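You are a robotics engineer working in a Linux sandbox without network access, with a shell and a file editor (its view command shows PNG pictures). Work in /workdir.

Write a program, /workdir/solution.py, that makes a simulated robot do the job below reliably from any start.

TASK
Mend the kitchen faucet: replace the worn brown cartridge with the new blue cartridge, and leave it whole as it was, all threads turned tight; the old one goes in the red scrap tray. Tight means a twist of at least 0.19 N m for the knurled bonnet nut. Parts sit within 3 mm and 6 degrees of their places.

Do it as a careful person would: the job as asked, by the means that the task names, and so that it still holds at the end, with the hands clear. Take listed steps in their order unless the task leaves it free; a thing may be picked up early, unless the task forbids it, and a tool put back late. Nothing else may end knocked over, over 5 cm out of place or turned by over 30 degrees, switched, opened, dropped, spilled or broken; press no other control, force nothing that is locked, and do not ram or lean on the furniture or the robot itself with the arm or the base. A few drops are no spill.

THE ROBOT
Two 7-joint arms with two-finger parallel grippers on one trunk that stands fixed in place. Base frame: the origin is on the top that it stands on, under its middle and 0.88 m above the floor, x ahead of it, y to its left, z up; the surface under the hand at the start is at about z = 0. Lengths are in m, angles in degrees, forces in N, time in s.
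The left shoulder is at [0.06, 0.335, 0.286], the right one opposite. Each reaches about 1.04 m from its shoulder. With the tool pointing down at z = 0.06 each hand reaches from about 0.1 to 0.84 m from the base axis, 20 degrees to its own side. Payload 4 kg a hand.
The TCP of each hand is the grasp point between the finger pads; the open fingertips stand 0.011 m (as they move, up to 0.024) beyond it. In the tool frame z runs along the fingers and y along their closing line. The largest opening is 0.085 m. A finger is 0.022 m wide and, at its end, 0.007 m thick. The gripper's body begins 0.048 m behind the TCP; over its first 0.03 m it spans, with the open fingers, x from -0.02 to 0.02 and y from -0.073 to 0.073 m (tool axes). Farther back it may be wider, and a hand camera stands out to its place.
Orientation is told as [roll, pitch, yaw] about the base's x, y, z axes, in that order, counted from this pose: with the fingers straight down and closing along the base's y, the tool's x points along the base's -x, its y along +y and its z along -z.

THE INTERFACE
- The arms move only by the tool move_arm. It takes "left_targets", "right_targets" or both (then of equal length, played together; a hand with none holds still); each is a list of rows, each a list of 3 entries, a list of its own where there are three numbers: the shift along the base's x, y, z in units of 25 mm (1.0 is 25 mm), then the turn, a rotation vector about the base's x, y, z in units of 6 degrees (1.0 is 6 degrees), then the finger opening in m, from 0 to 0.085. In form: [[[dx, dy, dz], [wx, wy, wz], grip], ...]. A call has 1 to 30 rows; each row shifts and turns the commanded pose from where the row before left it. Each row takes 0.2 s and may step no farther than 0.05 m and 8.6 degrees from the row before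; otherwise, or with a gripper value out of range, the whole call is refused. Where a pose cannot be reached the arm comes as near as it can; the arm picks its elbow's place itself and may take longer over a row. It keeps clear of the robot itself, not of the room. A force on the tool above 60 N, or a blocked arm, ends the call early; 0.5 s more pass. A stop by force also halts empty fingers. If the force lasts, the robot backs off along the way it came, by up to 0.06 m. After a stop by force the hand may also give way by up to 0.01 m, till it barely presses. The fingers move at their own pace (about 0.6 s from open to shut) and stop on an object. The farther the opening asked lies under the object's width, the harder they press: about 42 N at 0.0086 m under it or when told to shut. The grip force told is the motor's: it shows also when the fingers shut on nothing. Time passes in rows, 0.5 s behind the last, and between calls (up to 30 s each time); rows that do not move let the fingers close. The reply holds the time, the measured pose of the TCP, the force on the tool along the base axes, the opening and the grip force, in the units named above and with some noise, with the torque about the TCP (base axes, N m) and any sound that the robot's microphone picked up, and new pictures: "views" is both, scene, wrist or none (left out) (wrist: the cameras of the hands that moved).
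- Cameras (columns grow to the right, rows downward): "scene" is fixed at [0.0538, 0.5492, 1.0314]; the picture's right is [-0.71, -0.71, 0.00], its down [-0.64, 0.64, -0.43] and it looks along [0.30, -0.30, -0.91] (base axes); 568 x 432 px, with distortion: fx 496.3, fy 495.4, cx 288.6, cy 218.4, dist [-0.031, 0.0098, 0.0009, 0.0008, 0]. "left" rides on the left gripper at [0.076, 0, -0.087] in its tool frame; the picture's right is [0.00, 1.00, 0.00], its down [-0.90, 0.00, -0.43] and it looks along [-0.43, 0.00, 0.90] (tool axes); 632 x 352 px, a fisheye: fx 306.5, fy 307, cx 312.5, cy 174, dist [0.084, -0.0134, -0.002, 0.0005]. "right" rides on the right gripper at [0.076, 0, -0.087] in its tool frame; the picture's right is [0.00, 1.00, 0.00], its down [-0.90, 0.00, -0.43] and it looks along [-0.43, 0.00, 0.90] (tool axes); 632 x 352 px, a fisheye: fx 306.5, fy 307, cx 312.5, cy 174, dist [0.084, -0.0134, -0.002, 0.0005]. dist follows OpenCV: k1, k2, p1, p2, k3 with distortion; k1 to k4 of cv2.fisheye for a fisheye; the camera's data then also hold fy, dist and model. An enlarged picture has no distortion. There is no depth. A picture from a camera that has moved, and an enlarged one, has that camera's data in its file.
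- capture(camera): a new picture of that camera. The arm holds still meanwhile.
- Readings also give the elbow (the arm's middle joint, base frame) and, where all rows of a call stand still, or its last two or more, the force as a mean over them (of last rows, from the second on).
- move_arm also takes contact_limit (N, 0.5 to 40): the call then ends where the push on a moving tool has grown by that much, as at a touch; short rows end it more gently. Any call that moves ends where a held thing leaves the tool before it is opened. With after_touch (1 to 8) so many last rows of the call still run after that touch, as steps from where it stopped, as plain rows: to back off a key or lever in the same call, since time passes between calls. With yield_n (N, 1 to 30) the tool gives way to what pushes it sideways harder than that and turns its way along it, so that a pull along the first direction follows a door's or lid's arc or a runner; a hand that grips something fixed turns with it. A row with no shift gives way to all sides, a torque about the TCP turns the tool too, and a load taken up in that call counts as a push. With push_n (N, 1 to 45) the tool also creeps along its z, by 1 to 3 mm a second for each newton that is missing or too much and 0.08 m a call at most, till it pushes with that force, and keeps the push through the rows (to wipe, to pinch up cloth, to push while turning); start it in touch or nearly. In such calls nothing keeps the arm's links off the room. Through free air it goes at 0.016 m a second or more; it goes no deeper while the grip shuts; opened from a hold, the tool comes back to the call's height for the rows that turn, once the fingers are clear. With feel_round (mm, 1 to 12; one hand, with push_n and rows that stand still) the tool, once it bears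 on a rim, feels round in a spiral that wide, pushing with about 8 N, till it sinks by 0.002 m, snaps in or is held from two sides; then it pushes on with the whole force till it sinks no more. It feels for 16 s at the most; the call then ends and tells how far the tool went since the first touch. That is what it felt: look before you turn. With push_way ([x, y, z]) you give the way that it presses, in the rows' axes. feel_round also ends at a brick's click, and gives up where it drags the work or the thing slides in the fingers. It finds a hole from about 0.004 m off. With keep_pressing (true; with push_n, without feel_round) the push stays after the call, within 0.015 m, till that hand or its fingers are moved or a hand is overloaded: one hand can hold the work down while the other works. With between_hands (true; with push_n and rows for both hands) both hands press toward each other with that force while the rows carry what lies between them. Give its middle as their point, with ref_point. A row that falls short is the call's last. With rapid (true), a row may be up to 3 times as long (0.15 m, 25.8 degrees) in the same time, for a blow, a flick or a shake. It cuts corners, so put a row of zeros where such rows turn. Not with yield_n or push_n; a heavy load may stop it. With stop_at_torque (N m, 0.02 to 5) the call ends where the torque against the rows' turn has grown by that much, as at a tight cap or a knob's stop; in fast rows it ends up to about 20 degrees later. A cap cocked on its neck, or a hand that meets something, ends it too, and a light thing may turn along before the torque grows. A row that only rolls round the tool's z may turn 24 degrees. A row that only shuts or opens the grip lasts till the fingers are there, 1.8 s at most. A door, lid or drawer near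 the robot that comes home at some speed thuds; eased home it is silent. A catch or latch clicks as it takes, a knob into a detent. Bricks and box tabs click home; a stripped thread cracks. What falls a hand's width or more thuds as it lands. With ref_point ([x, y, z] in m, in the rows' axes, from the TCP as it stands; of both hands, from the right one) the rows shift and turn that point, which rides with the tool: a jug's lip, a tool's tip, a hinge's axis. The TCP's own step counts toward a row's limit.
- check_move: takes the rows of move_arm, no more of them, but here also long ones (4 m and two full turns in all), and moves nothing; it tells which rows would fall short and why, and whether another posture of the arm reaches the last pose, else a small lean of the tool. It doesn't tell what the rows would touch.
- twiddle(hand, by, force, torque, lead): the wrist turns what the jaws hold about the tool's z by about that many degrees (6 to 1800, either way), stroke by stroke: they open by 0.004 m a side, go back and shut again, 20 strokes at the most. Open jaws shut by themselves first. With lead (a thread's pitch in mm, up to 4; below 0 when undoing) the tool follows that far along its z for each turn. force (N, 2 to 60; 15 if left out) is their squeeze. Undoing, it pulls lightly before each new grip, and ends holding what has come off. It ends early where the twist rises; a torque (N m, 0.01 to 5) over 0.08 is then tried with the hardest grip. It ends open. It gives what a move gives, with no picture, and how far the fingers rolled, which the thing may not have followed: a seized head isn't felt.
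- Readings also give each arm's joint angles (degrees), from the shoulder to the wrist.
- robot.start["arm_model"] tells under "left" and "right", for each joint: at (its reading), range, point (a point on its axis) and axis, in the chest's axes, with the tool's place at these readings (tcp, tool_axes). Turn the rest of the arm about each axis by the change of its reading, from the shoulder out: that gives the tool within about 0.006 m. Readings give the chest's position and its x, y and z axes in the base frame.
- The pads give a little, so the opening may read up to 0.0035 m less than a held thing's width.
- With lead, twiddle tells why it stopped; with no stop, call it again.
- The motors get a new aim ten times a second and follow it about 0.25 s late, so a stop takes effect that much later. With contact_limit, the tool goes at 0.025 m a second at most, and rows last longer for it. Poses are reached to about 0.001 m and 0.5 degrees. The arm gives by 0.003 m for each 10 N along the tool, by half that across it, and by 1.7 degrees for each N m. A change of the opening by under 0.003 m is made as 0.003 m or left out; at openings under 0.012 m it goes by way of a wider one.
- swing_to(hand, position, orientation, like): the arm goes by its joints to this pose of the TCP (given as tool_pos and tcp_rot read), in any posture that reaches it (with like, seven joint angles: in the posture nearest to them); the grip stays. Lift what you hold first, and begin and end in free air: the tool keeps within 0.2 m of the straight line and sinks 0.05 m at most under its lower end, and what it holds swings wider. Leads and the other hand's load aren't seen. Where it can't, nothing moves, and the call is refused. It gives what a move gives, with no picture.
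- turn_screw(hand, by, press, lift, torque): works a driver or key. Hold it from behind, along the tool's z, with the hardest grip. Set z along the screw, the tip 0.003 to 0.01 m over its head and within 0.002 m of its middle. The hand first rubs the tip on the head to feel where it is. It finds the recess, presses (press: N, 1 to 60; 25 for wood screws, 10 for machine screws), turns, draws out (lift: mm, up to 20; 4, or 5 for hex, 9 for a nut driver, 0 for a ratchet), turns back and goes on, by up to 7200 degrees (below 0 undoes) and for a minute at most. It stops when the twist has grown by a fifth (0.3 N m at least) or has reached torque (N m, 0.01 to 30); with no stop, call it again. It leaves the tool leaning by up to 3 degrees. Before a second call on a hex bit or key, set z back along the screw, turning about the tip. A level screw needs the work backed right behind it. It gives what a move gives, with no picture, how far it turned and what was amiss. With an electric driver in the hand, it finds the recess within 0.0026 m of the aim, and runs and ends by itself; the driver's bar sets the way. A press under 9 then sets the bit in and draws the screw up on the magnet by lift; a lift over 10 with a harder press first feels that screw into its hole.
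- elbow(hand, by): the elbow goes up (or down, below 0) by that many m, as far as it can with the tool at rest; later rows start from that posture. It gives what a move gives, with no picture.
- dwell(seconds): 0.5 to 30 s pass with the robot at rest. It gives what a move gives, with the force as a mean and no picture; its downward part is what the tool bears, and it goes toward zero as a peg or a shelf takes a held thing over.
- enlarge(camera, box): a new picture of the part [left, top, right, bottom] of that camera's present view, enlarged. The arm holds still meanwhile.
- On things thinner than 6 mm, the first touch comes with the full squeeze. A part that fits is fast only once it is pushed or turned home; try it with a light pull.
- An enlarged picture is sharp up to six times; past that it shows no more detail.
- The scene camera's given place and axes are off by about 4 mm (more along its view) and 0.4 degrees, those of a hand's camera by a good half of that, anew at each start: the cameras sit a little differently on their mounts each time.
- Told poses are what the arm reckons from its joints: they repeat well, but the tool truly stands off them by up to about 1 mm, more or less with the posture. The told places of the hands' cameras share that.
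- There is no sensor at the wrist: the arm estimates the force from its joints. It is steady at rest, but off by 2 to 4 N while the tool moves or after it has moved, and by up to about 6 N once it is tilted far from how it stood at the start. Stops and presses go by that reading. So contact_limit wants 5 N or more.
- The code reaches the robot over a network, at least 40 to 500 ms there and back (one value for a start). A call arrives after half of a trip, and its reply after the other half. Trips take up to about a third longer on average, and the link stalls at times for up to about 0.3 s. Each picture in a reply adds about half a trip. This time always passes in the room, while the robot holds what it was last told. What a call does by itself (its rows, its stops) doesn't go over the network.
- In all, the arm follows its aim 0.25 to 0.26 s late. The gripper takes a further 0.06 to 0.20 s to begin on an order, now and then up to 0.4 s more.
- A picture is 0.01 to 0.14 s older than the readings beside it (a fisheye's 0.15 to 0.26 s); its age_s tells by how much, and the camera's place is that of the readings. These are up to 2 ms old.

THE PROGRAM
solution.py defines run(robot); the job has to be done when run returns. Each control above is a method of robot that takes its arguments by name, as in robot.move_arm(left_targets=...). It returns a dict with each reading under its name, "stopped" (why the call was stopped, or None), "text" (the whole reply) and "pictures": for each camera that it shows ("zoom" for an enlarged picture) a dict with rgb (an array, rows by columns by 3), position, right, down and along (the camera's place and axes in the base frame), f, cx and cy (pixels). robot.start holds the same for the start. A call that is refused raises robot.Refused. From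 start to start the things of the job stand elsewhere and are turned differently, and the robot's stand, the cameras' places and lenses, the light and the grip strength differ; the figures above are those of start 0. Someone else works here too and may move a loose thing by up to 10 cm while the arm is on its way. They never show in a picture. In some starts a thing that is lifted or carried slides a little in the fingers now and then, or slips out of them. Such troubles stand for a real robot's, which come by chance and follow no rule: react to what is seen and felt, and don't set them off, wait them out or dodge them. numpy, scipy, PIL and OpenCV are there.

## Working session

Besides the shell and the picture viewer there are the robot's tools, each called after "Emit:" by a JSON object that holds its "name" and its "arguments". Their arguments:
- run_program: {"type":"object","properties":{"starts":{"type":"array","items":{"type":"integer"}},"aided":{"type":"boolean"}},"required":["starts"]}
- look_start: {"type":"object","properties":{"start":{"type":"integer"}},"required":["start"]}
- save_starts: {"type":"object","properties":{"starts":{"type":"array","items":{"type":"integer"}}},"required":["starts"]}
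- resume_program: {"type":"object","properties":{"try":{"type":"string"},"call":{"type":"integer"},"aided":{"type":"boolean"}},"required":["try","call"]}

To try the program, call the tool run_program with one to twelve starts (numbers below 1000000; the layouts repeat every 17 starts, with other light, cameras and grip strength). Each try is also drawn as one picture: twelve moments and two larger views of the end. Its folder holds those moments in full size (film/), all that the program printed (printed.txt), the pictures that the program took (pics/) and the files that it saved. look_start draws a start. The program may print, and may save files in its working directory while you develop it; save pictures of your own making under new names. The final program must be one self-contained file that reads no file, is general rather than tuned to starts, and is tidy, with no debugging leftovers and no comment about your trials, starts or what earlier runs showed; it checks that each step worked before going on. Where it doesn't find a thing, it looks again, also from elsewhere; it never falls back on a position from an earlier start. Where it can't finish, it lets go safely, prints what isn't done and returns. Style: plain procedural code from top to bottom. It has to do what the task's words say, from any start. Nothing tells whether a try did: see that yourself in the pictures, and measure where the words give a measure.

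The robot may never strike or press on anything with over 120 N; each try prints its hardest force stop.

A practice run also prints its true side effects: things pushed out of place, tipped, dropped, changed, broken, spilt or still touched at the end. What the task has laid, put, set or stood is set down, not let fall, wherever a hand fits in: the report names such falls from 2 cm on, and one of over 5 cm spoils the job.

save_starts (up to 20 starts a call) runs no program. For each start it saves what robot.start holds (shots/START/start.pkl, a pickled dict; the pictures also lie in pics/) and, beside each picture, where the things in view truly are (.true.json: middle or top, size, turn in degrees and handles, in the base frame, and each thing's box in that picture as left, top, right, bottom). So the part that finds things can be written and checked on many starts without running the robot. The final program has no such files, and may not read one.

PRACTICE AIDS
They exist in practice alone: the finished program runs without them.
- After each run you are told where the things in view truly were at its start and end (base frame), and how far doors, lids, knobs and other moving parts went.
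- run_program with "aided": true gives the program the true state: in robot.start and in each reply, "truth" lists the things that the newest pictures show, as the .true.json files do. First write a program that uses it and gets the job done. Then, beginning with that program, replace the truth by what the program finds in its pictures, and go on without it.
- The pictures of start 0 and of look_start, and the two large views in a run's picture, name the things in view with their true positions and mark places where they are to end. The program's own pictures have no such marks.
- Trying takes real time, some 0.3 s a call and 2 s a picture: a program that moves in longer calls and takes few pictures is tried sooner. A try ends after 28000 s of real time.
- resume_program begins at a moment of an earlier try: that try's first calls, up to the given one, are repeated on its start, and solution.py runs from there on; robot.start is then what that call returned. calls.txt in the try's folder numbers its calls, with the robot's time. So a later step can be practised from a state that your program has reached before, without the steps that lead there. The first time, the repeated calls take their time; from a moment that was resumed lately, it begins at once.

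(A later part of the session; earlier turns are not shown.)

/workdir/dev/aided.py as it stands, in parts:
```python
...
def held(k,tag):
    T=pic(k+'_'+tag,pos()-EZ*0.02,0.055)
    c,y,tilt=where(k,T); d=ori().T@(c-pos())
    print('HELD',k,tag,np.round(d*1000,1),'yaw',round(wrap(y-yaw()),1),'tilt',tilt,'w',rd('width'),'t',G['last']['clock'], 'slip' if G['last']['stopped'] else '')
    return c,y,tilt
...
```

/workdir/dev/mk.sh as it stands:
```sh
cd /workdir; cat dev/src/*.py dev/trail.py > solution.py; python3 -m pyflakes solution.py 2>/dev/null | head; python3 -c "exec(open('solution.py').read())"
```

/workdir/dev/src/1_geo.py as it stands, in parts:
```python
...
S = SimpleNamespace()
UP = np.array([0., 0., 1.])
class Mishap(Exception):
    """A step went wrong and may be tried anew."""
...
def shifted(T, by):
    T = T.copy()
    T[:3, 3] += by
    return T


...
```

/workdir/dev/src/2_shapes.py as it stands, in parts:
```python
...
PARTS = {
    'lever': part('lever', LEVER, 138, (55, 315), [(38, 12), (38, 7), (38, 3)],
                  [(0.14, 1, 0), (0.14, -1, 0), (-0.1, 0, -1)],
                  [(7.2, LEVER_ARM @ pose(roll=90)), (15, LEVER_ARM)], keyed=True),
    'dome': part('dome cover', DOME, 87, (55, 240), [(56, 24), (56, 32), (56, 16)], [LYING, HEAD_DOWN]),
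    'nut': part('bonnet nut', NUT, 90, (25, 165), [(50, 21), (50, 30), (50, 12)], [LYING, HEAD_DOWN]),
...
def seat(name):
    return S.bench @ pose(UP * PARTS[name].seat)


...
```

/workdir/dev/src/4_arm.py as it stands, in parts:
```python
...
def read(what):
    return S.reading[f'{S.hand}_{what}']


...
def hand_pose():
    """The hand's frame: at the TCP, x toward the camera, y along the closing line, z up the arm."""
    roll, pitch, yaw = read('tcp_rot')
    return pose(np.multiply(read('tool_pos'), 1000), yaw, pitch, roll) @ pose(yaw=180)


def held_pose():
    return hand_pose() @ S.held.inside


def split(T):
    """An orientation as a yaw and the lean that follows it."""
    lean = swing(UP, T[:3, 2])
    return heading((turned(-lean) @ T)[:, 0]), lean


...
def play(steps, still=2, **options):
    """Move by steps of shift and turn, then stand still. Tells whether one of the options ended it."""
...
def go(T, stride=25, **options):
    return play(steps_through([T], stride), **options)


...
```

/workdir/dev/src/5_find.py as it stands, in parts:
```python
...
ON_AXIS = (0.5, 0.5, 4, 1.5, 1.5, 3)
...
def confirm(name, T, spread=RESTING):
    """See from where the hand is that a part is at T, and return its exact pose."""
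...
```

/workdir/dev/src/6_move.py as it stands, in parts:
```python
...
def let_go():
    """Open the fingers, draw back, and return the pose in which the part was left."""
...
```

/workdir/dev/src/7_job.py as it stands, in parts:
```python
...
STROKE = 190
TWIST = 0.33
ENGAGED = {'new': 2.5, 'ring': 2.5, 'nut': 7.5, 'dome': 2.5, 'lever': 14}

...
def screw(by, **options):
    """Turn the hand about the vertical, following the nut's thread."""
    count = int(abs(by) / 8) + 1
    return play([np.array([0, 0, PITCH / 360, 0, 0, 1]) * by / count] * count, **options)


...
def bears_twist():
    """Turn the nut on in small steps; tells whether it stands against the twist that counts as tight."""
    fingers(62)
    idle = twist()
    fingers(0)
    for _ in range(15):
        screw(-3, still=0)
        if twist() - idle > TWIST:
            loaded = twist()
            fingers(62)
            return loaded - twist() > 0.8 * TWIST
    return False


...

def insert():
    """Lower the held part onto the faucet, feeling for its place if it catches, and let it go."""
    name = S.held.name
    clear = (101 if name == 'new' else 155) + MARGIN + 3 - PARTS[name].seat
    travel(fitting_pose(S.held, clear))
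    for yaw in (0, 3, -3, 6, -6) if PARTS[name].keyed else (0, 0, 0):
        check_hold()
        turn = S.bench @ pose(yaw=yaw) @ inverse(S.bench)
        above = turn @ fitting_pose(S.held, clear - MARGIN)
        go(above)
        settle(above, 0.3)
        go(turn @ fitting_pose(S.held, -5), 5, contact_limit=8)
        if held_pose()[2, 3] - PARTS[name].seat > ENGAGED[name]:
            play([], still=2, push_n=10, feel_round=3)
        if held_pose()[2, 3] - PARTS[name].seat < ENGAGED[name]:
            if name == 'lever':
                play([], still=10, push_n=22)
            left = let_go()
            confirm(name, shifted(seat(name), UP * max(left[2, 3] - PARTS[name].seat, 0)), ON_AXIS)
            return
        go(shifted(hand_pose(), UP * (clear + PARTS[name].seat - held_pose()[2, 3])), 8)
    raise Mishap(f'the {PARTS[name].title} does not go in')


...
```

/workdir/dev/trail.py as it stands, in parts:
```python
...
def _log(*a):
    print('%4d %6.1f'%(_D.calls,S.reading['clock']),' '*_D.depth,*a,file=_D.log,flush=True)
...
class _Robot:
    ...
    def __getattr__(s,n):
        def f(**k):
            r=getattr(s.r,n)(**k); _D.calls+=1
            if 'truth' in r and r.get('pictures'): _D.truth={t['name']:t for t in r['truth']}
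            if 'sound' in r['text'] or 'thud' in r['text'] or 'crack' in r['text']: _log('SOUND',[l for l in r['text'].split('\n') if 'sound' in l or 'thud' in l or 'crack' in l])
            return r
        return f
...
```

```bash
cd /workdir; grep -v " at \[" runs/012_start2/log.txt | cut -c1-190
```

```text
   0    0.0  find_bench
   0    0.0   spot_bench 0.73 [361.9 344.1] -6.000000000000001
   2    7.3  find_faucet
   4   14.0   spot_bench 0.88 [364.9 346.1] -7.0
  10   29.6   fit lever 0.55 [ -1.1   1.7 140.1] y-0.1 t0.0 err [1.8 0.2 2.6] y-0.1 n3 v3
  22   52.2  bench [362.7 348.7] -6.02 mount [ 1.3 -1.  -3. ] [-0.18, -0.02, -0.04] err [0.3 0.9 0.5] y1.0
  22   52.2  survey
  42   87.2  dump 1 survey
  42   87.2  spot_tray 0.95 [ -10.1 -290.7    0. ] y0.0 t0.0
  43   88.2  inspect new [  54. -156.   30.]
  50  106.1    fit new 0.59 [  56.2 -155.5   17. ] y-15.3 t0.4 err [0.4 1.2 2. ] y-160.3 n7 v3
  50  106.1    fit new 0.72 [  56.3 -155.5   16.8] y144.7 t0.3 err [0.5 1.1 1.8] y-0.3 n4 v3
  50  106.1   identified new 0.72 [  56.3 -155.5   16.8] y144.7 t0.3 10s
  50  106.1   dump 2 ident_new
  50  106.1  persist take_off lever
  50  106.1   plan 0.4s ('hand', '[  0.    0.  165.2] y-0.0 t0.0', 'w', 38, 56, ('tilt 0', 'gap 0.0', True))
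  50  106.1   come_to <lever w38 [ 0.   0.  27.2]> 56
  53  122.1     fit lever 0.81 [ -0.3   0.1 138.2] y-0.2 t0.1 err [0.  0.9 0.7] y0.8 n1 v1
  55  126.4    go-> False [ -0.8  -0.2 164.8] y-0.2 t0.3 aim [ -0.3   0.  165.4] y-0.2 t0.1 F [0.3, -3.6, 1.2] held 
  56  126.4     fit lever 0.78 [ -0.3  -0.5 139. ] y0.1 t0.1 err [0.  0.4 1.5] y1.1 n1 v1
  56  126.4   take <lever w38 [ 0.   0.  27.2]>
  59  130.3     fit lever 0.78 [  0.7  -0.4 160.1] y0.1 t0.4 err [0.  0.3 2.6] y1.1 n1 v1
  59  130.3     fit lever 0.77 [  0.6  -0.4 159.7] y0.1 t0.1 err [-0.1  0.3  2.2] y1.1 n3 v1
  59  130.3    hold [  0.9  -0.3 -24.8] t0.4 w38.2
  59  130.3   set_down [-324.1 -384.8    0. ] y6.0 t0.0 0
  61  135.6     fit lever 0.79 [ 54.6 315.   41.2] y0.1 t0.4 err [-0.4  0.8  2.7] y0.1 n1 v1
  61  135.6     fit lever 0.79 [ 54.6 315.   41.2] y0.1 t0.4 err [-0.4  0.8  2.7] y0.1 n3 v1
  61  135.6    hold [  1.2  -0.2 -24.6] t0.6 w38.2
  63  138.9    go-> True [ 54.  315.1  44.2] y0.2 t0.6 aim [ 53.6 315.1  36.6] y0.4 t0.6 F [-1.1, -2.1, -0.8] held [ 55.4 314.8  19.6] y0.1 t0.2
  63  138.9    let_go
  66  141.8     fit lever 0.77 [ 54.7 315.3  17.4] y0.2 t0.1 err [-1.3  0.9 -0.1] y0.2 n1 v1
  66  141.8  persist take_off dome
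  66  141.8   plan 0.3s ('hand', '[  0.    0.  123.2] y-0.0 t0.0', 'w', 56, 74, ('tilt 0', 'gap 0.0', True))
  66  141.8   come_to <dome w56 [ 0.   0.  36.2]> 74
  69  148.0     fit dome 0.71 [ 0.2 -0.5 87.6] y-0.0 t0.2 err [-0.2  0.2  0.1] y0.0 n1 v1
  71  152.3    go-> False [  0.3  -0.9 123.8] y0.2 t0.4 aim [  0.   -0.5 123.7] y-0.0 t0.2 F [-0.2, -1.9, 1.9] held 
  72  152.3     fit dome 0.75 [ 1. -0. 89.] y0.0 t0.2 err [0.6 0.7 1.5] y0.0 n1 v1
  72  152.3   take <dome w56 [ 0.   0.  36.2]>
  75  156.2     fit dome 0.80 [  0.5  -0.8 109. ] y0.0 t0.2 err [1.  1.  2.5] y0.0 n1 v1
  75  156.2     fit dome 0.80 [  0.5  -0.8 109. ] y0.0 t0.2 err [1.  1.  2.5] y0.0 n3 v1
  75  156.2    hold [  0.4  -0.2 -34.9] t0.4 w56.2
  75  156.2   set_down [-324.1 -384.8    0. ] y6.0 t0.0 0
  77  161.6     fit dome 0.80 [ 54.9 240.6  41.7] y-0.5 t0.1 err [0.4 0.3 2.2] y0.0 n1 v1
  77  161.6     fit dome 0.80 [ 54.8 240.6  41.7] y-0.5 t0.1 err [0.4 0.3 2.2] y0.0 n3 v1
  77  161.6    hold [  0.6  -0.1 -34.9] t0.5 w56.2
  79  164.8    go-> True [ 54.9 239.3  54.2] y-0.3 t0.5 aim [ 54.1 240.   46.9] y-0.0 t0.5 F [-1.5, -1.5, 0.3] held [ 55.8 239.4  19.3] y-0.5 t0.0
  79  164.8    let_go
  82  167.7     fit dome 0.71 [ 55.4 239.5  18. ] y-0.2 t0.1 err [-0.3  1.1  0.5] y0.0 n1 v1
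  82  167.7  persist take_off nut
  82  167.7   plan 0.3s ('hand', '[  0.    0.  124.4] y-0.0 t0.0', 'w', 50, 68, ('tilt 0', 'gap 0.0', True))
  82  167.7   come_to <nut w50 [ 0.   0.  34.4]> 68
  85  173.6     fit nut 0.88 [ 0.6 -0.  91.2] y-0.0 t0.1 err [0.2 0.7 1.2] y0.0 n1 v1
  87  177.7    go-> False [  0.5   0.1 125.9] y-0.2 t0.1 aim [  0.7  -0.1 125.5] y-0.0 t0.1 F [-0.6, -2.4, 0.7] held 
  88  177.7     fit nut 0.87 [ 0.5 -0.3 91.4] y-0.0 t0.2 err [0.1 0.4 1.4] y0.0 n1 v1
  88  177.7   take <nut w50 [ 0.   0.  34.4]>
  89  179.5    unscrew
  90  180.7     go-> True [  0.6  -0.3 126.1] y-0.2 t0.1 aim [  0.6  -0.3 133.1] y-0.2 t0.1 F [-0.1, -2.9, 0.5] held 
  97  195.5     go-> True [  0.3  -0.6 127.5] y103.6 t0.4 aim [  0.4  -0.6 134.5] y103.5 t0.4 F [1.0, -2.6, -1.5] held 
 104  213.0     go-> True [  0.2  -0.  128.1] y103.8 t0.2 aim [  0.2  -0.  135.1] y103.6 t0.3 F [0.8, 0.1, -0.7] held 
 111  229.9     go-> True [  0.4  -0.5 128.9] y104.0 t0.1 aim [  0.4  -0.5 135.9] y103.8 t0.1 F [0.6, -1.4, -1.4] held 
 117  245.9     go-> True [  0.4  -0.3 130. ] y103.4 t0.4 aim [  0.4  -0.3 137. ] y103.4 t0.4 F [0.4, -2.4, 0.0] held 
 124  262.9     go-> True [  0.2  -0.  129.8] y104.0 t0.3 aim [  0.2  -0.  136.8] y104.2 t0.3 F [-1.4, -1.7, -1.6] held 
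 130  279.3     go-> False [ -0.6  -0.1 136.1] y103.8 t0.2 aim [  0.3  -0.  137.3] y103.9 t0.2 F [0.8, -0.5, -2.9] held 
 132  281.5     fit nut 0.82 [ -0.4  -0.  122.5] y104.0 t0.3 err [0.2 0.8 1.5] y0.0 n1 v1
 132  281.5     fit nut 0.82 [ -0.4  -0.  122.5] y104.0 t0.3 err [0.2 0.8 1.5] y0.0 n3 v1
 132  281.5    hold [  0.4   0.1 -34.4] t0.2 w50.0
 132  281.5   set_down [-324.1 -384.8    0. ] y6.0 t0.0 0
 134  287.0     fit nut 0.86 [ 24.8 163.8  42.3] y0.4 t0.2 err [0.4 1.1 2.3] y0.0 n1 v1
 134  287.0     fit nut 0.86 [ 24.8 163.8  42.2] y0.4 t0.2 err [0.4 1.1 2.2] y0.0 n3 v1
 134  287.0    hold [  0.4  -0.1 -34.3] t0.4 w50.0
 136  290.4    go-> True [ 25.6 165.1  53.4] y-0.2 t0.5 aim [ 24.4 165.1  46.3] y-0.0 t0.4 F [0.0, -2.0, -1.6] held [ 26.3 165.   19.1] y0.0 t0.3
 136  290.4    let_go
 139  293.3     fit nut 0.87 [ 25.8 165.2  18.7] y0.2 t0.2 err [0.6 0.4 1.7] y0.0 n1 v1
 139  293.3  persist take_off ring
 139  293.3   plan 0.3s ('hand', '[  0.    0.  143.9] y-0.0 t0.0', 'w', 36.6, 54.6, ('tilt 0', 'gap 0.0', True))
 139  293.3   come_to <ring w36.6 [ 0.   0.  24.9]> 54.60
 142  298.4     fit ring 0.74 [  0.2   0.1 120. ] y-0.0 t0.0 err [-0.2  0.8  1. ] y0.0 n1 v1
 144  302.7    go-> False [ -0.7  -0.5 144.7] y0.3 t0.1 aim [  0.2   0.2 144.9] y-0.0 t0.0 F [0.7, -2.7, -1.7] held 
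 145  302.7     fit ring 0.74 [  0.4  -0.1 120.4] y-0.0 t0.0 err [0.  0.6 1.4] y0.0 n1 v1
 145  302.7   take <ring w36.6 [ 0.   0.  24.9]>
 148  306.1     fit ring 0.74 [  0.7   0.1 141.1] y-0.0 t0.9 err [0.3 0.8 2.1] y0.0 n1 v1
 148  306.1     fit ring 0.43 [  6.7   0.  124.9] y-0.0 t18.2 err [  6.3   0.7 -14.1] y0.0 n3 v1
 148  306.1    hold [  1.3  -0.3 -23.9] t0.7 w36.7
 148  306.1   set_down [-324.1 -384.8    0. ] y6.0 t0.0 0
 150  310.5     fit ring 0.78 [-49.3 164.9  41.6] y-0.5 t0.1 err [-0.1  0.9  2.6] y0.0 n1 v1
 150  310.5     fit ring 0.78 [-49.9 164.9  40.8] y-0.5 t0.6 err [-0.8  0.9  1.8] y0.0 n3 v1
 150  310.5    hold [  1.3  -0.2 -23.9] t0.9 w36.7
 152  313.9    go-> True [-50.6 165.6  42.6] y0.3 t0.9 aim [-50.9 165.3  35.9] y0.0 t0.9 F [1.1, -1.5, -0.3] held [-49.7 165.4  18.7] y-0.0 t0.1
 152  313.9    let_go
 155  317.0     fit ring 0.78 [-50.  165.8  18.2] y-0.3 t0.0 err [0.2 0.8 1.2] y0.0 n1 v1
 155  317.0  persist take_off old
 155  317.0   plan 0.3s ('hand', '[  0.    0.  145.5] y-0.0 t0.0', 'w', 24, 42, ('tilt 0', 'gap 0.0', True))
 155  317.0   come_to <old w24 [ 0.   0.  66.5]> 42
 158  322.3     fit old 0.66 [-0.3  0.1 79.9] y0.2 t0.2 err [-0.4  1.1  0.9] y1.1 n1 v1
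 160  326.6    go-> False [ -0.4   0.4 146.4] y0.2 t0.4 aim [ -0.4  -0.1 146.4] y0.2 t0.2 F [-0.7, -1.8, -0.2] held 
 161  326.6     fit old 0.75 [ 0.3 -0.  80.8] y-0.4 t0.2 err [0.2 0.9 1.8] y0.6 n1 v1
 161  326.6   take <old w24 [ 0.   0.  66.5]>
 164  330.3     fit old 0.73 [-0.1 -0.1 99.6] y-0.4 t0.2 err [-0.2  0.9  1.6] y0.6 n1 v1
 164  330.3     fit old 0.73 [  0.1  -0.2 100.3] y-0.2 t0.3 err [-0.   0.8  2.3] y0.7 n3 v1
 164  330.3    hold [  0.3  -0.4 -65.7] t0.4 w24.1
 164  330.3   set_down [-324.1 -384.8    0. ] y6.0 t0.0 0
 166  335.6    spot_tray 0.57 [ -10.1 -290.7    0. ] y0.0 t0.0
 167  335.6     fit old 0.66 [ -10.4 -291.4   44.7] y-0.7 t0.3 err [1.  0.4 1.7] y0.2 n1 v1
 167  335.6     fit old 0.67 [ -10.6 -291.3   44. ] y-0.8 t0.2 err [0.9 0.4 1. ] y0.2 n3 v1
 167  335.6    hold [ -0.   -0.6 -65.3] t0.7 w24.1
 169  339.2    go-> True [  -9.7 -291.    86.4] y0.2 t0.8 aim [ -10.6 -290.7   79.3] y0.3 t0.7 F [0.3, -0.2, -0.1] held [  -9.1 -290.9   21.1] y-0.7 t0.1
 169  339.2    let_go
 172  342.3     fit old 0.75 [  -9.3 -290.6   20.3] y-0.7 t0.1 err [ 0.3 -0.1  1.3] y0.3 n1 v1
 172  342.3  persist put_on new
 172  342.3   plan 0.3s ('hand', '[  56.  -155.7   83.4] y114.7 t0.3', 'w', 24, 42, None)
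 172  342.3   come_to <new w24 [ 0.   0.  66.5]> 42
 175  348.4     fit new 0.85 [  55.8 -155.7   17. ] y144.6 t0.1 err [0.  0.9 2. ] y-0.4 n1 v1
 177  352.8    go-> False [  55.4 -155.5   84.1] y114.3 t0.1 aim [  55.7 -155.6   83.5] y114.6 t0.1 F [0.9, -2.6, 0.1] held 
 178  352.8     fit new 0.84 [  55.9 -155.7   16.9] y144.5 t0.2 err [0.2 1.  1.9] y-0.6 n1 v1
 178  352.8   take <new w24 [ 0.   0.  66.5]>
 181  356.3     fit new 0.85 [  55.6 -155.6   36.4] y144.6 t0.2 err [-0.2  1.   1.4] y-0.4 n1 v1
 181  356.3     fit new 0.85 [  55.6 -155.6   36.4] y144.6 t0.2 err [-0.2  1.   1.4] y-0.4 n3 v1
 181  356.3    hold [ -0.1  -0.1 -67.5] t0.1 w23.8
 181  356.3   insert
 183  362.6     fit new 0.84 [  0.7  -0.7 115.8] y0.3 t0.2 err [0.6 0.2 1.8] y0.2 n1 v1
 183  362.6     fit new 0.83 [  0.6  -0.7 115.2] y0.2 t0.1 err [0.5 0.2 1.2] y0.1 n3 v1
 183  362.6    hold [ -0.6  -0.1 -67.5] t0.2 w23.8
 187  368.4    go-> True [  1.1  -0.3 148.3] y-30.1 t0.5 aim [  0.3  -0.3 141.5] y-30.3 t0.2 F [0.6, -1.5, 0.4] held [ 1.1 -0.2 80.8] y0.3 t0.4
 187  368.4    let_go
 190  371.4     fit new 0.71 [ 0.8  0.  80.4] y0.3 t0.1 err [0.7 1.  1.4] y0.3 n1 v1
 190  371.4  persist put_on ring
 190  371.4   plan 0.2s ('hand', '[-50.  165.8  43.1] y-0.3 t0.0', 'w', 36.6, 54.6, None)
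 190  371.4   come_to <ring w36.6 [ 0.   0.  24.9]> 54.60
 193  376.8     fit ring 0.80 [-49.8 165.5  19.1] y-0.3 t0.0 err [0.4 0.6 2.1] y0.0 n1 v1
 195  380.8    go-> False [-49.3 165.7  43.4] y-0.1 t0.2 aim [-49.8 165.5  44. ] y-0.3 t0.0 F [-0.2, -1.7, 2.5] held 
 196  380.8     fit ring 0.82 [-49.7 165.7  18.9] y-0.3 t0.3 err [0.6 0.8 1.9] y0.0 n1 v1
 196  380.8   take <ring w36.6 [ 0.   0.  24.9]>
 199  384.6     fit ring 0.78 [-49.5 165.7  38.5] y-0.3 t0.8 err [0.8 0.8 1.5] y0.0 n1 v1
 199  384.6     fit ring 0.78 [-49.4 165.7  38.5] y-0.3 t0.9 err [0.8 0.8 1.5] y0.0 n3 v1
 199  384.6    hold [ -0.3  -0.2 -25. ] t0.9 w36.7
 199  384.6   insert
 201  388.9     fit ring 0.77 [ -0.6  -0.9 170.5] y-0.3 t0.2 err [0.9 1.  1.5] y0.0 n1 v1
 201  388.9     fit ring 0.69 [ -3.2  -0.6 167.1] y-0.3 t3.7 err [-1.7  1.3 -1.9] y0.0 n3 v1
 201  388.9    hold [ -0.2  -0.2 -24.8] t1.0 w36.7
 205  395.1    go-> True [  0.8   0.3 145.7] y-0.1 t0.9 aim [  0.6   0.1 138.8] y0.0 t1.0 F [1.0, -2.6, 1.8] held [  0.2   0.1 120.9] y-0.3 t0.1
 205  395.1    let_go
 208  398.0     fit ring 0.77 [  0.1   0.5 121.5] y-0.0 t0.2 err [0.8 0.3 2.5] y0.0 n1 v1
 208  398.0  persist put_on nut
 208  398.0   plan 0.4s ('hand', '[ 25.9 165.2  53.1] y0.2 t0.2', 'w', 50, 68, None)
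 208  398.0   come_to <nut w50 [ 0.   0.  34.4]> 68
 211  403.2     fit nut 0.87 [ 25.6 165.2  18.8] y0.2 t0.2 err [0.5 0.4 1.8] y0.0 n1 v1
 213  407.4    go-> False [ 26.1 165.1  53.9] y0.4 t0.2 aim [ 25.8 165.2  53.2] y0.2 t0.2 F [-1.1, -0.8, -0.4] held 
 214  407.4     fit nut 0.85 [ 26. 165.  19.] y0.2 t0.4 err [0.8 0.2 2. ] y0.0 n1 v1
 214  407.4   take <nut w50 [ 0.   0.  34.4]>
 217  411.4     fit nut 0.86 [ 26.2 164.9  38.1] y0.2 t0.4 err [-0.1  1.   2.1] y0.0 n1 v1
 217  411.4     fit nut 0.86 [ 26.1 164.9  38.1] y0.2 t0.4 err [-0.1  1.   2.1] y0.0 n3 v1
 217  411.4    hold [ -0.1  -0.  -35.1] t0.2 w50.0
 217  411.4   insert
 219  416.0     fit nut 0.88 [ -0.    0.1 170. ] y-0.3 t0.1 err [0.5 0.9 2. ] y0.0 n1 v1
 219  416.0     fit nut 0.88 [ -0.1   0.1 170. ] y-0.3 t0.1 err [0.5 0.9 2. ] y0.0 n3 v1
 219  416.0    hold [ -0.4  -0.1 -35.1] t0.2 w50.0
 223  423.3    go-> True [  0.8   0.2 131.2] y0.4 t0.4 aim [  0.3   0.2 120.1] y-0.0 t0.2 F [0.5, -1.2, -1.5] held [ 0.6 -0.1 96.1] y0.2 t0.2
 223  423.3    let_go
 226  426.2     fit nut 0.90 [ 0.2  0.  95.9] y-0.0 t0.2 err [-0.2  0.7  1.9] y0.0 n1 v1
 226  426.2   tighten
 229  432.7    go-> False [  0.3  -0.  126.3] y0.0 t0.3 aim [  0.    0.  126.4] y-0.0 t0.0 F [1.3, -2.0, 0.6] held 
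 233  447.0    play {'stop_at_torque': 0.25} False [  0.1   0.2 125.3] y-86.6 t0.3 F [3.6, -2.4, 0.8] M [0.48, 0.39, 0.02] []
 238  464.3    play {'stop_at_torque': 0.25} False [  0.1  -0.3 125.6] y-86.6 t0.2 F [4.4, -2.4, -4.1] M [0.39, 0.64, -0.04] []
 244  481.4    play {'stop_at_torque': 0.25} False [  0.3  -0.2 125.8] y-86.7 t0.4 F [3.3, -3.5, -0.1] M [0.25, 0.16, 0.14] []
 248  494.8    play {'stop_at_torque': 0.25} False [ -0.1  -0.4 125.8] y-86.9 t0.4 F [2.0, -2.4, -0.4] M [0.07, 0.14, 0.04] []
 254  512.6    play {'stop_at_torque': 0.25} False [  0.1  -0.6 126.1] y-86.8 t0.1 F [0.0, -0.5, 0.9] M [0.15, 0.12, 0.04] []
 258  525.0    play {'stop_at_torque': 0.25} True [  0.1   0.1 126.1] y-17.3 t0.3 F [-1.8, 0.2, -0.3] M [0.18, -0.2, -0.29] ['stopped in row 16 (left hand): the torque grew by the amount ask
 260  527.3    twist -0.01
 263  530.9    twist 0.29
 265  533.0    twist 0.33
 266  534.4    twist 0.29
 268  536.9    twist 0.01
 272  540.8    fit nut 0.89 [ 0.4  0.2 91.5] y-0.0 t0.2 err [1.  1.  1.5] y0.0 n1 v1
 272  540.8  persist put_on dome
 272  540.8   plan 0.4s ('hand', '[ 55.3 239.5  54.2] y-0.2 t0.1', 'w', 56, 74, None)
 272  540.8   come_to <dome w56 [ 0.   0.  36.2]> 74
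 275  546.3     fit dome 0.72 [ 55.1 239.8  18.3] y-0.2 t0.1 err [-0.5  1.4  0.8] y0.0 n1 v1
 277  550.6    go-> False [ 55.  239.7  54.4] y-0.5 t0.1 aim [ 55.1 239.7  54.4] y-0.2 t0.1 F [-0.4, -2.4, -1.1] held 
 278  550.6     fit dome 0.80 [ 55.7 239.5  18.9] y-0.2 t0.1 err [0.  1.1 1.4] y0.0 n1 v1
 278  550.6   take <dome w56 [ 0.   0.  36.2]>
 281  554.4     fit dome 0.79 [ 56.1 239.6  39. ] y-0.2 t0.3 err [0.5 1.2 2.5] y0.0 n1 v1
 281  554.4     fit dome 0.79 [ 56.1 239.6  39. ] y-0.2 t0.2 err [0.4 1.2 2.5] y0.0 n3 v1
 281  554.4    hold [  0.4  -0.3 -35.5] t0.3 w56.2
 281  554.4   insert
 283  559.5     fit dome 0.80 [ -0.9  -1.  169.7] y-0.2 t0.5 err [0.6 0.9 2.2] y0.0 n1 v1
 283  559.5     fit dome 0.80 [ -0.9  -1.  169.6] y-0.2 t0.5 err [0.5 0.9 2.1] y0.0 n3 v1
 283  559.5    hold [  0.5  -0.1 -35.6] t0.2 w56.2
 287  567.3    go-> True [ -0.1  -0.1 124.7] y-0.1 t0.4 aim [ -0.6   0.1 117.6] y0.0 t0.2 F [1.1, -1.5, -0.5] held [ 0.6 -0.  89.1] y-0.3 t0.3
 287  567.3    let_go
 290  570.2     fit dome 0.72 [ 0.2  0.  88.6] y0.0 t0.2 err [0.8 0.8 1.1] y0.0 n1 v1
 290  570.2  persist put_on lever
 290  570.2   plan 0.4s ('hand', '[ 54.6 315.3  44.7] y0.2 t0.1', 'w', 38, 56, None)
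 290  570.2   come_to <lever w38 [ 0.   0.  27.2]> 56
 293  576.7     fit lever 0.79 [ 54.8 315.2  17.7] y0.2 t0.2 err [-0.2  0.9  0.2] y0.2 n1 v1
 295  581.0    go-> False [ 55.  315.3  45.1] y0.5 t0.2 aim [ 54.7 315.2  44.9] y0.2 t0.2 F [0.2, -2.1, 0.4] held 
 296  581.0     fit lever 0.81 [ 55.  315.1  18.5] y0.2 t0.2 err [-0.   0.8  1. ] y0.2 n1 v1
 296  581.0   take <lever w38 [ 0.   0.  27.2]>
 299  584.7     fit lever 0.78 [ 55.7 315.4  38.7] y0.4 t0.4 err [-0.3  1.   2.2] y0.4 n1 v1
 299  584.7     fit lever 0.78 [ 55.6 315.4  38.7] y0.4 t0.5 err [-0.4  1.   2.2] y0.4 n3 v1
 299  584.7    hold [  0.4   0.2 -25.8] t0.4 w38.2
 299  584.7   insert
 301  590.2     fit lever 0.81 [ -0.5  -0.2 171.1] y0.4 t0.4 err [0.8 0.2 2.6] y0.4 n1 v1
 301  590.2     fit lever 0.48 [  1.3  -0.2 174.9] y-0.5 t33.9 err [2.6 0.2 6.4] y-0.6 n3 v1
 301  590.2    hold [  0.6  -0.3 -25.2] t0.8 w38.2
 305  595.3    go-> True [ -1.2   0.5 178.2] y-0.4 t1.0 aim [ -1.    0.3 158.2] y-0.3 t0.8 F [-0.4, -2.7, 0.7] held [ -0.2   0.3 153. ] y-0.1 t0.3
 306  612.5    play {'push_n': 10, 'feel_round': 3} False [ -1.9  -1.6 174.8] y-2.2 t1.8 F [2.0, 0.2, 7.2] M [0.36, -0.14, 0.08] ['the left tool went since the first touch: [-0.0014, -0.002,
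 307  615.0    play {'push_n': 22} False [ -1.8  -1.4 170.8] y-1.0 t1.8 F [-0.3, 3.0, 18.7] M [0.24, -0.23, 0.02] []
 307  615.0    let_go
 310  619.0     fit lever 0.82 [ -0.2  -0.7 145.5] y-0.9 t1.0 err [1.2 0.3 4. ] y0.0 n1 v1
 310  619.0   press_lever
 313  625.2    go-> True [  1.1   0.3 194.9] y0.1 t0.3 aim [  0.    0.  188.3] y-0.0 t0.0 F [-0.1, -0.2, 1.0] held 
 314  628.1    play {'push_n': 45} False [  2.1   0.7 189.6] y0.1 t0.4 F [-11.2, 0.5, 45.2] M [0.05, 0.05, -0.04] ['heard: snap']
 317  630.8    fit lever 0.83 [ -0.3  -0.  139.6] y-0.5 t0.4 err [0.1 0.8 1.1] y0.5 n1 v1
 317  630.8  withdraw
 319  633.5  end cpu 33
```

View /workdir/runs/012_start2/film.png

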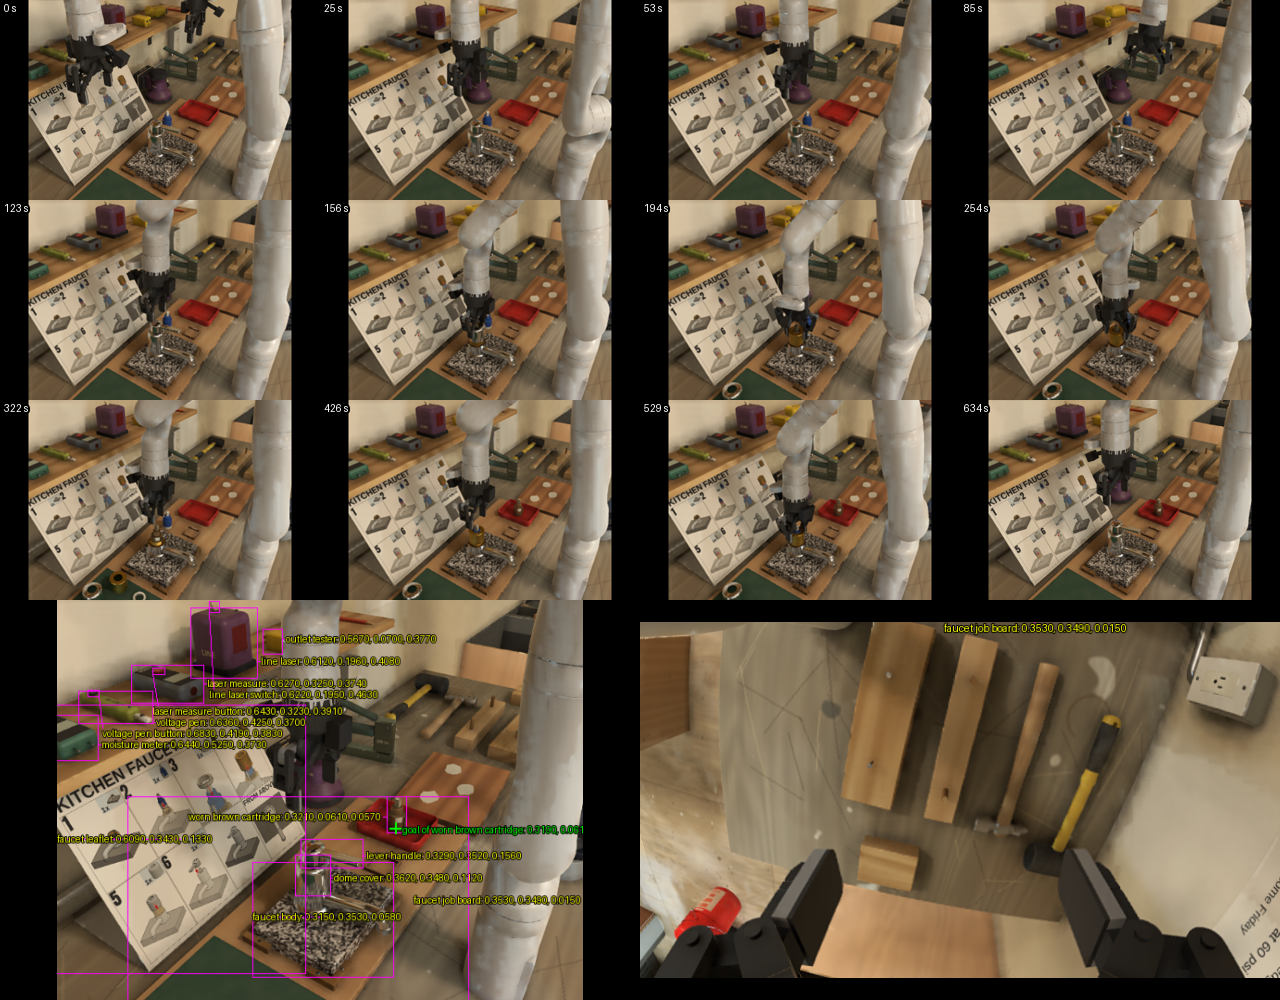

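```bash
cd /workdir; python3 - <<'E'
s=open('dev/src/2_shapes.py').read()
s=s.replace("LEVER, 138,","LEVER, 137.2,")
open('dev/src/2_shapes.py','w').write(s)
s=open('dev/src/7_job.py').read()
s=s.replace("TWIST = 0.33","TWIST = 0.4").replace("screw(-3, still=0)","screw(-4, still=0)").replace("> 0.8 * TWIST","> 0.75 * TWIST")
s=s.replace("{'new': 2.5, 'ring': 2.5, 'nut': 7.5, 'dome': 2.5, 'lever': 14}","{'new': 3, 'ring': 3, 'nut': 8, 'dome': 3, 'lever': 14}")
a=s.index("        if held_pose()[2, 3] - PARTS[name].seat > ENGAGED[name]:"); b=s.index("        go(shifted(hand_pose(), UP * (clear")
s=s[:a]+'''        if held_gap() > ENGAGED[name] + 1.5:
            play([], push_n=10, feel_round=3)
        if held_gap() < ENGAGED[name] + 1.5:
            gap = held_gap()
            if name != 'nut':
                play([], still=10, push_n=20)
            gap = min(gap, held_gap())
            let_go()
            confirm(name, shifted(seat(name), UP * max(gap, 0)), ON_AXIS)
            return
        go(shifted(hand_pose(), UP * (clear - held_gap())), 8)
'''+s[s.index("    raise Mishap(f'the {PARTS[name].title} does not go in')"):]
s=s.replace('''def insert():''','''def held_gap():
    return held_pose()[2, 3] - PARTS[S.held.name].seat


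def insert():''')
s=s.replace('''            gap = held_gap()
            if name != 'nut':
                play([], still=10, push_n=20)
            gap = min(gap, held_gap())
''','''            if name != 'nut':
                play([], still=10, push_n=20)
            gap = held_gap()
''')
open('dev/src/7_job.py','w').write(s)
s=open('dev/trail.py').read()
s=s.replace("""if 'sound' in r['text'] or 'thud' in r['text'] or 'crack' in r['text']: _log('SOUND',[l for l in r['text'].split('\\n') if 'sound' in l or 'thud' in l or 'crack' in l])""","""if 'heard' in r['text']: _log('SOUND',[l for l in r['text'].split('\\n') if 'heard' in l])""")
open('dev/trail.py','w').write(s)
E
sh dev/mk.sh
cat > dev/sum.py <<'E'
import sys,re,glob
import numpy as np
for d in sorted(sum([glob.glob('/workdir/runs/'+a+'*') for a in sys.argv[1:]],[])):
    L=open(d+'/log.txt').read().split('\n'); print('==',d.split('/')[-1],L[-2].strip())
    marks={}; errs={}
    for l in L:
        m=re.search(r'fit (\w+) ([\d.]+) .*n1 v1',l)
        if m: marks.setdefault(m[1],[]).append(float(m[2]))
        m=re.search(r'fit (\w+) ([\d.]+) .*err \[(.*?)\].*n1 v1',l)
        if m and float(m[2])>.55: errs.setdefault(m[1],[]).append([float(x) for x in m[3].split()])
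        if re.search(r'!!|SOUND|feel_round|identified|  bench \[|out of reach|Traceback|Error',l) and 'snap' not in l: print(' ',re.sub(r' +',' ',l)[:170])
    print('  marks',' '.join('%s %.2f/%.2f'%(k,min(v),np.median(v)) for k,v in marks.items()),'| tw',[l.split()[-1] for l in L if ' twist ' in l and 'play' not in l][-3:],'snap' if any('snap' in l for l in L) else 'NOSNAP')
    if errs: print('  errs',' '.join('%s %.1f,%.1f,%.1f'%(k,*np.median(v,0)) for k,v in errs.items()))
E
```

```text
(no output)
```

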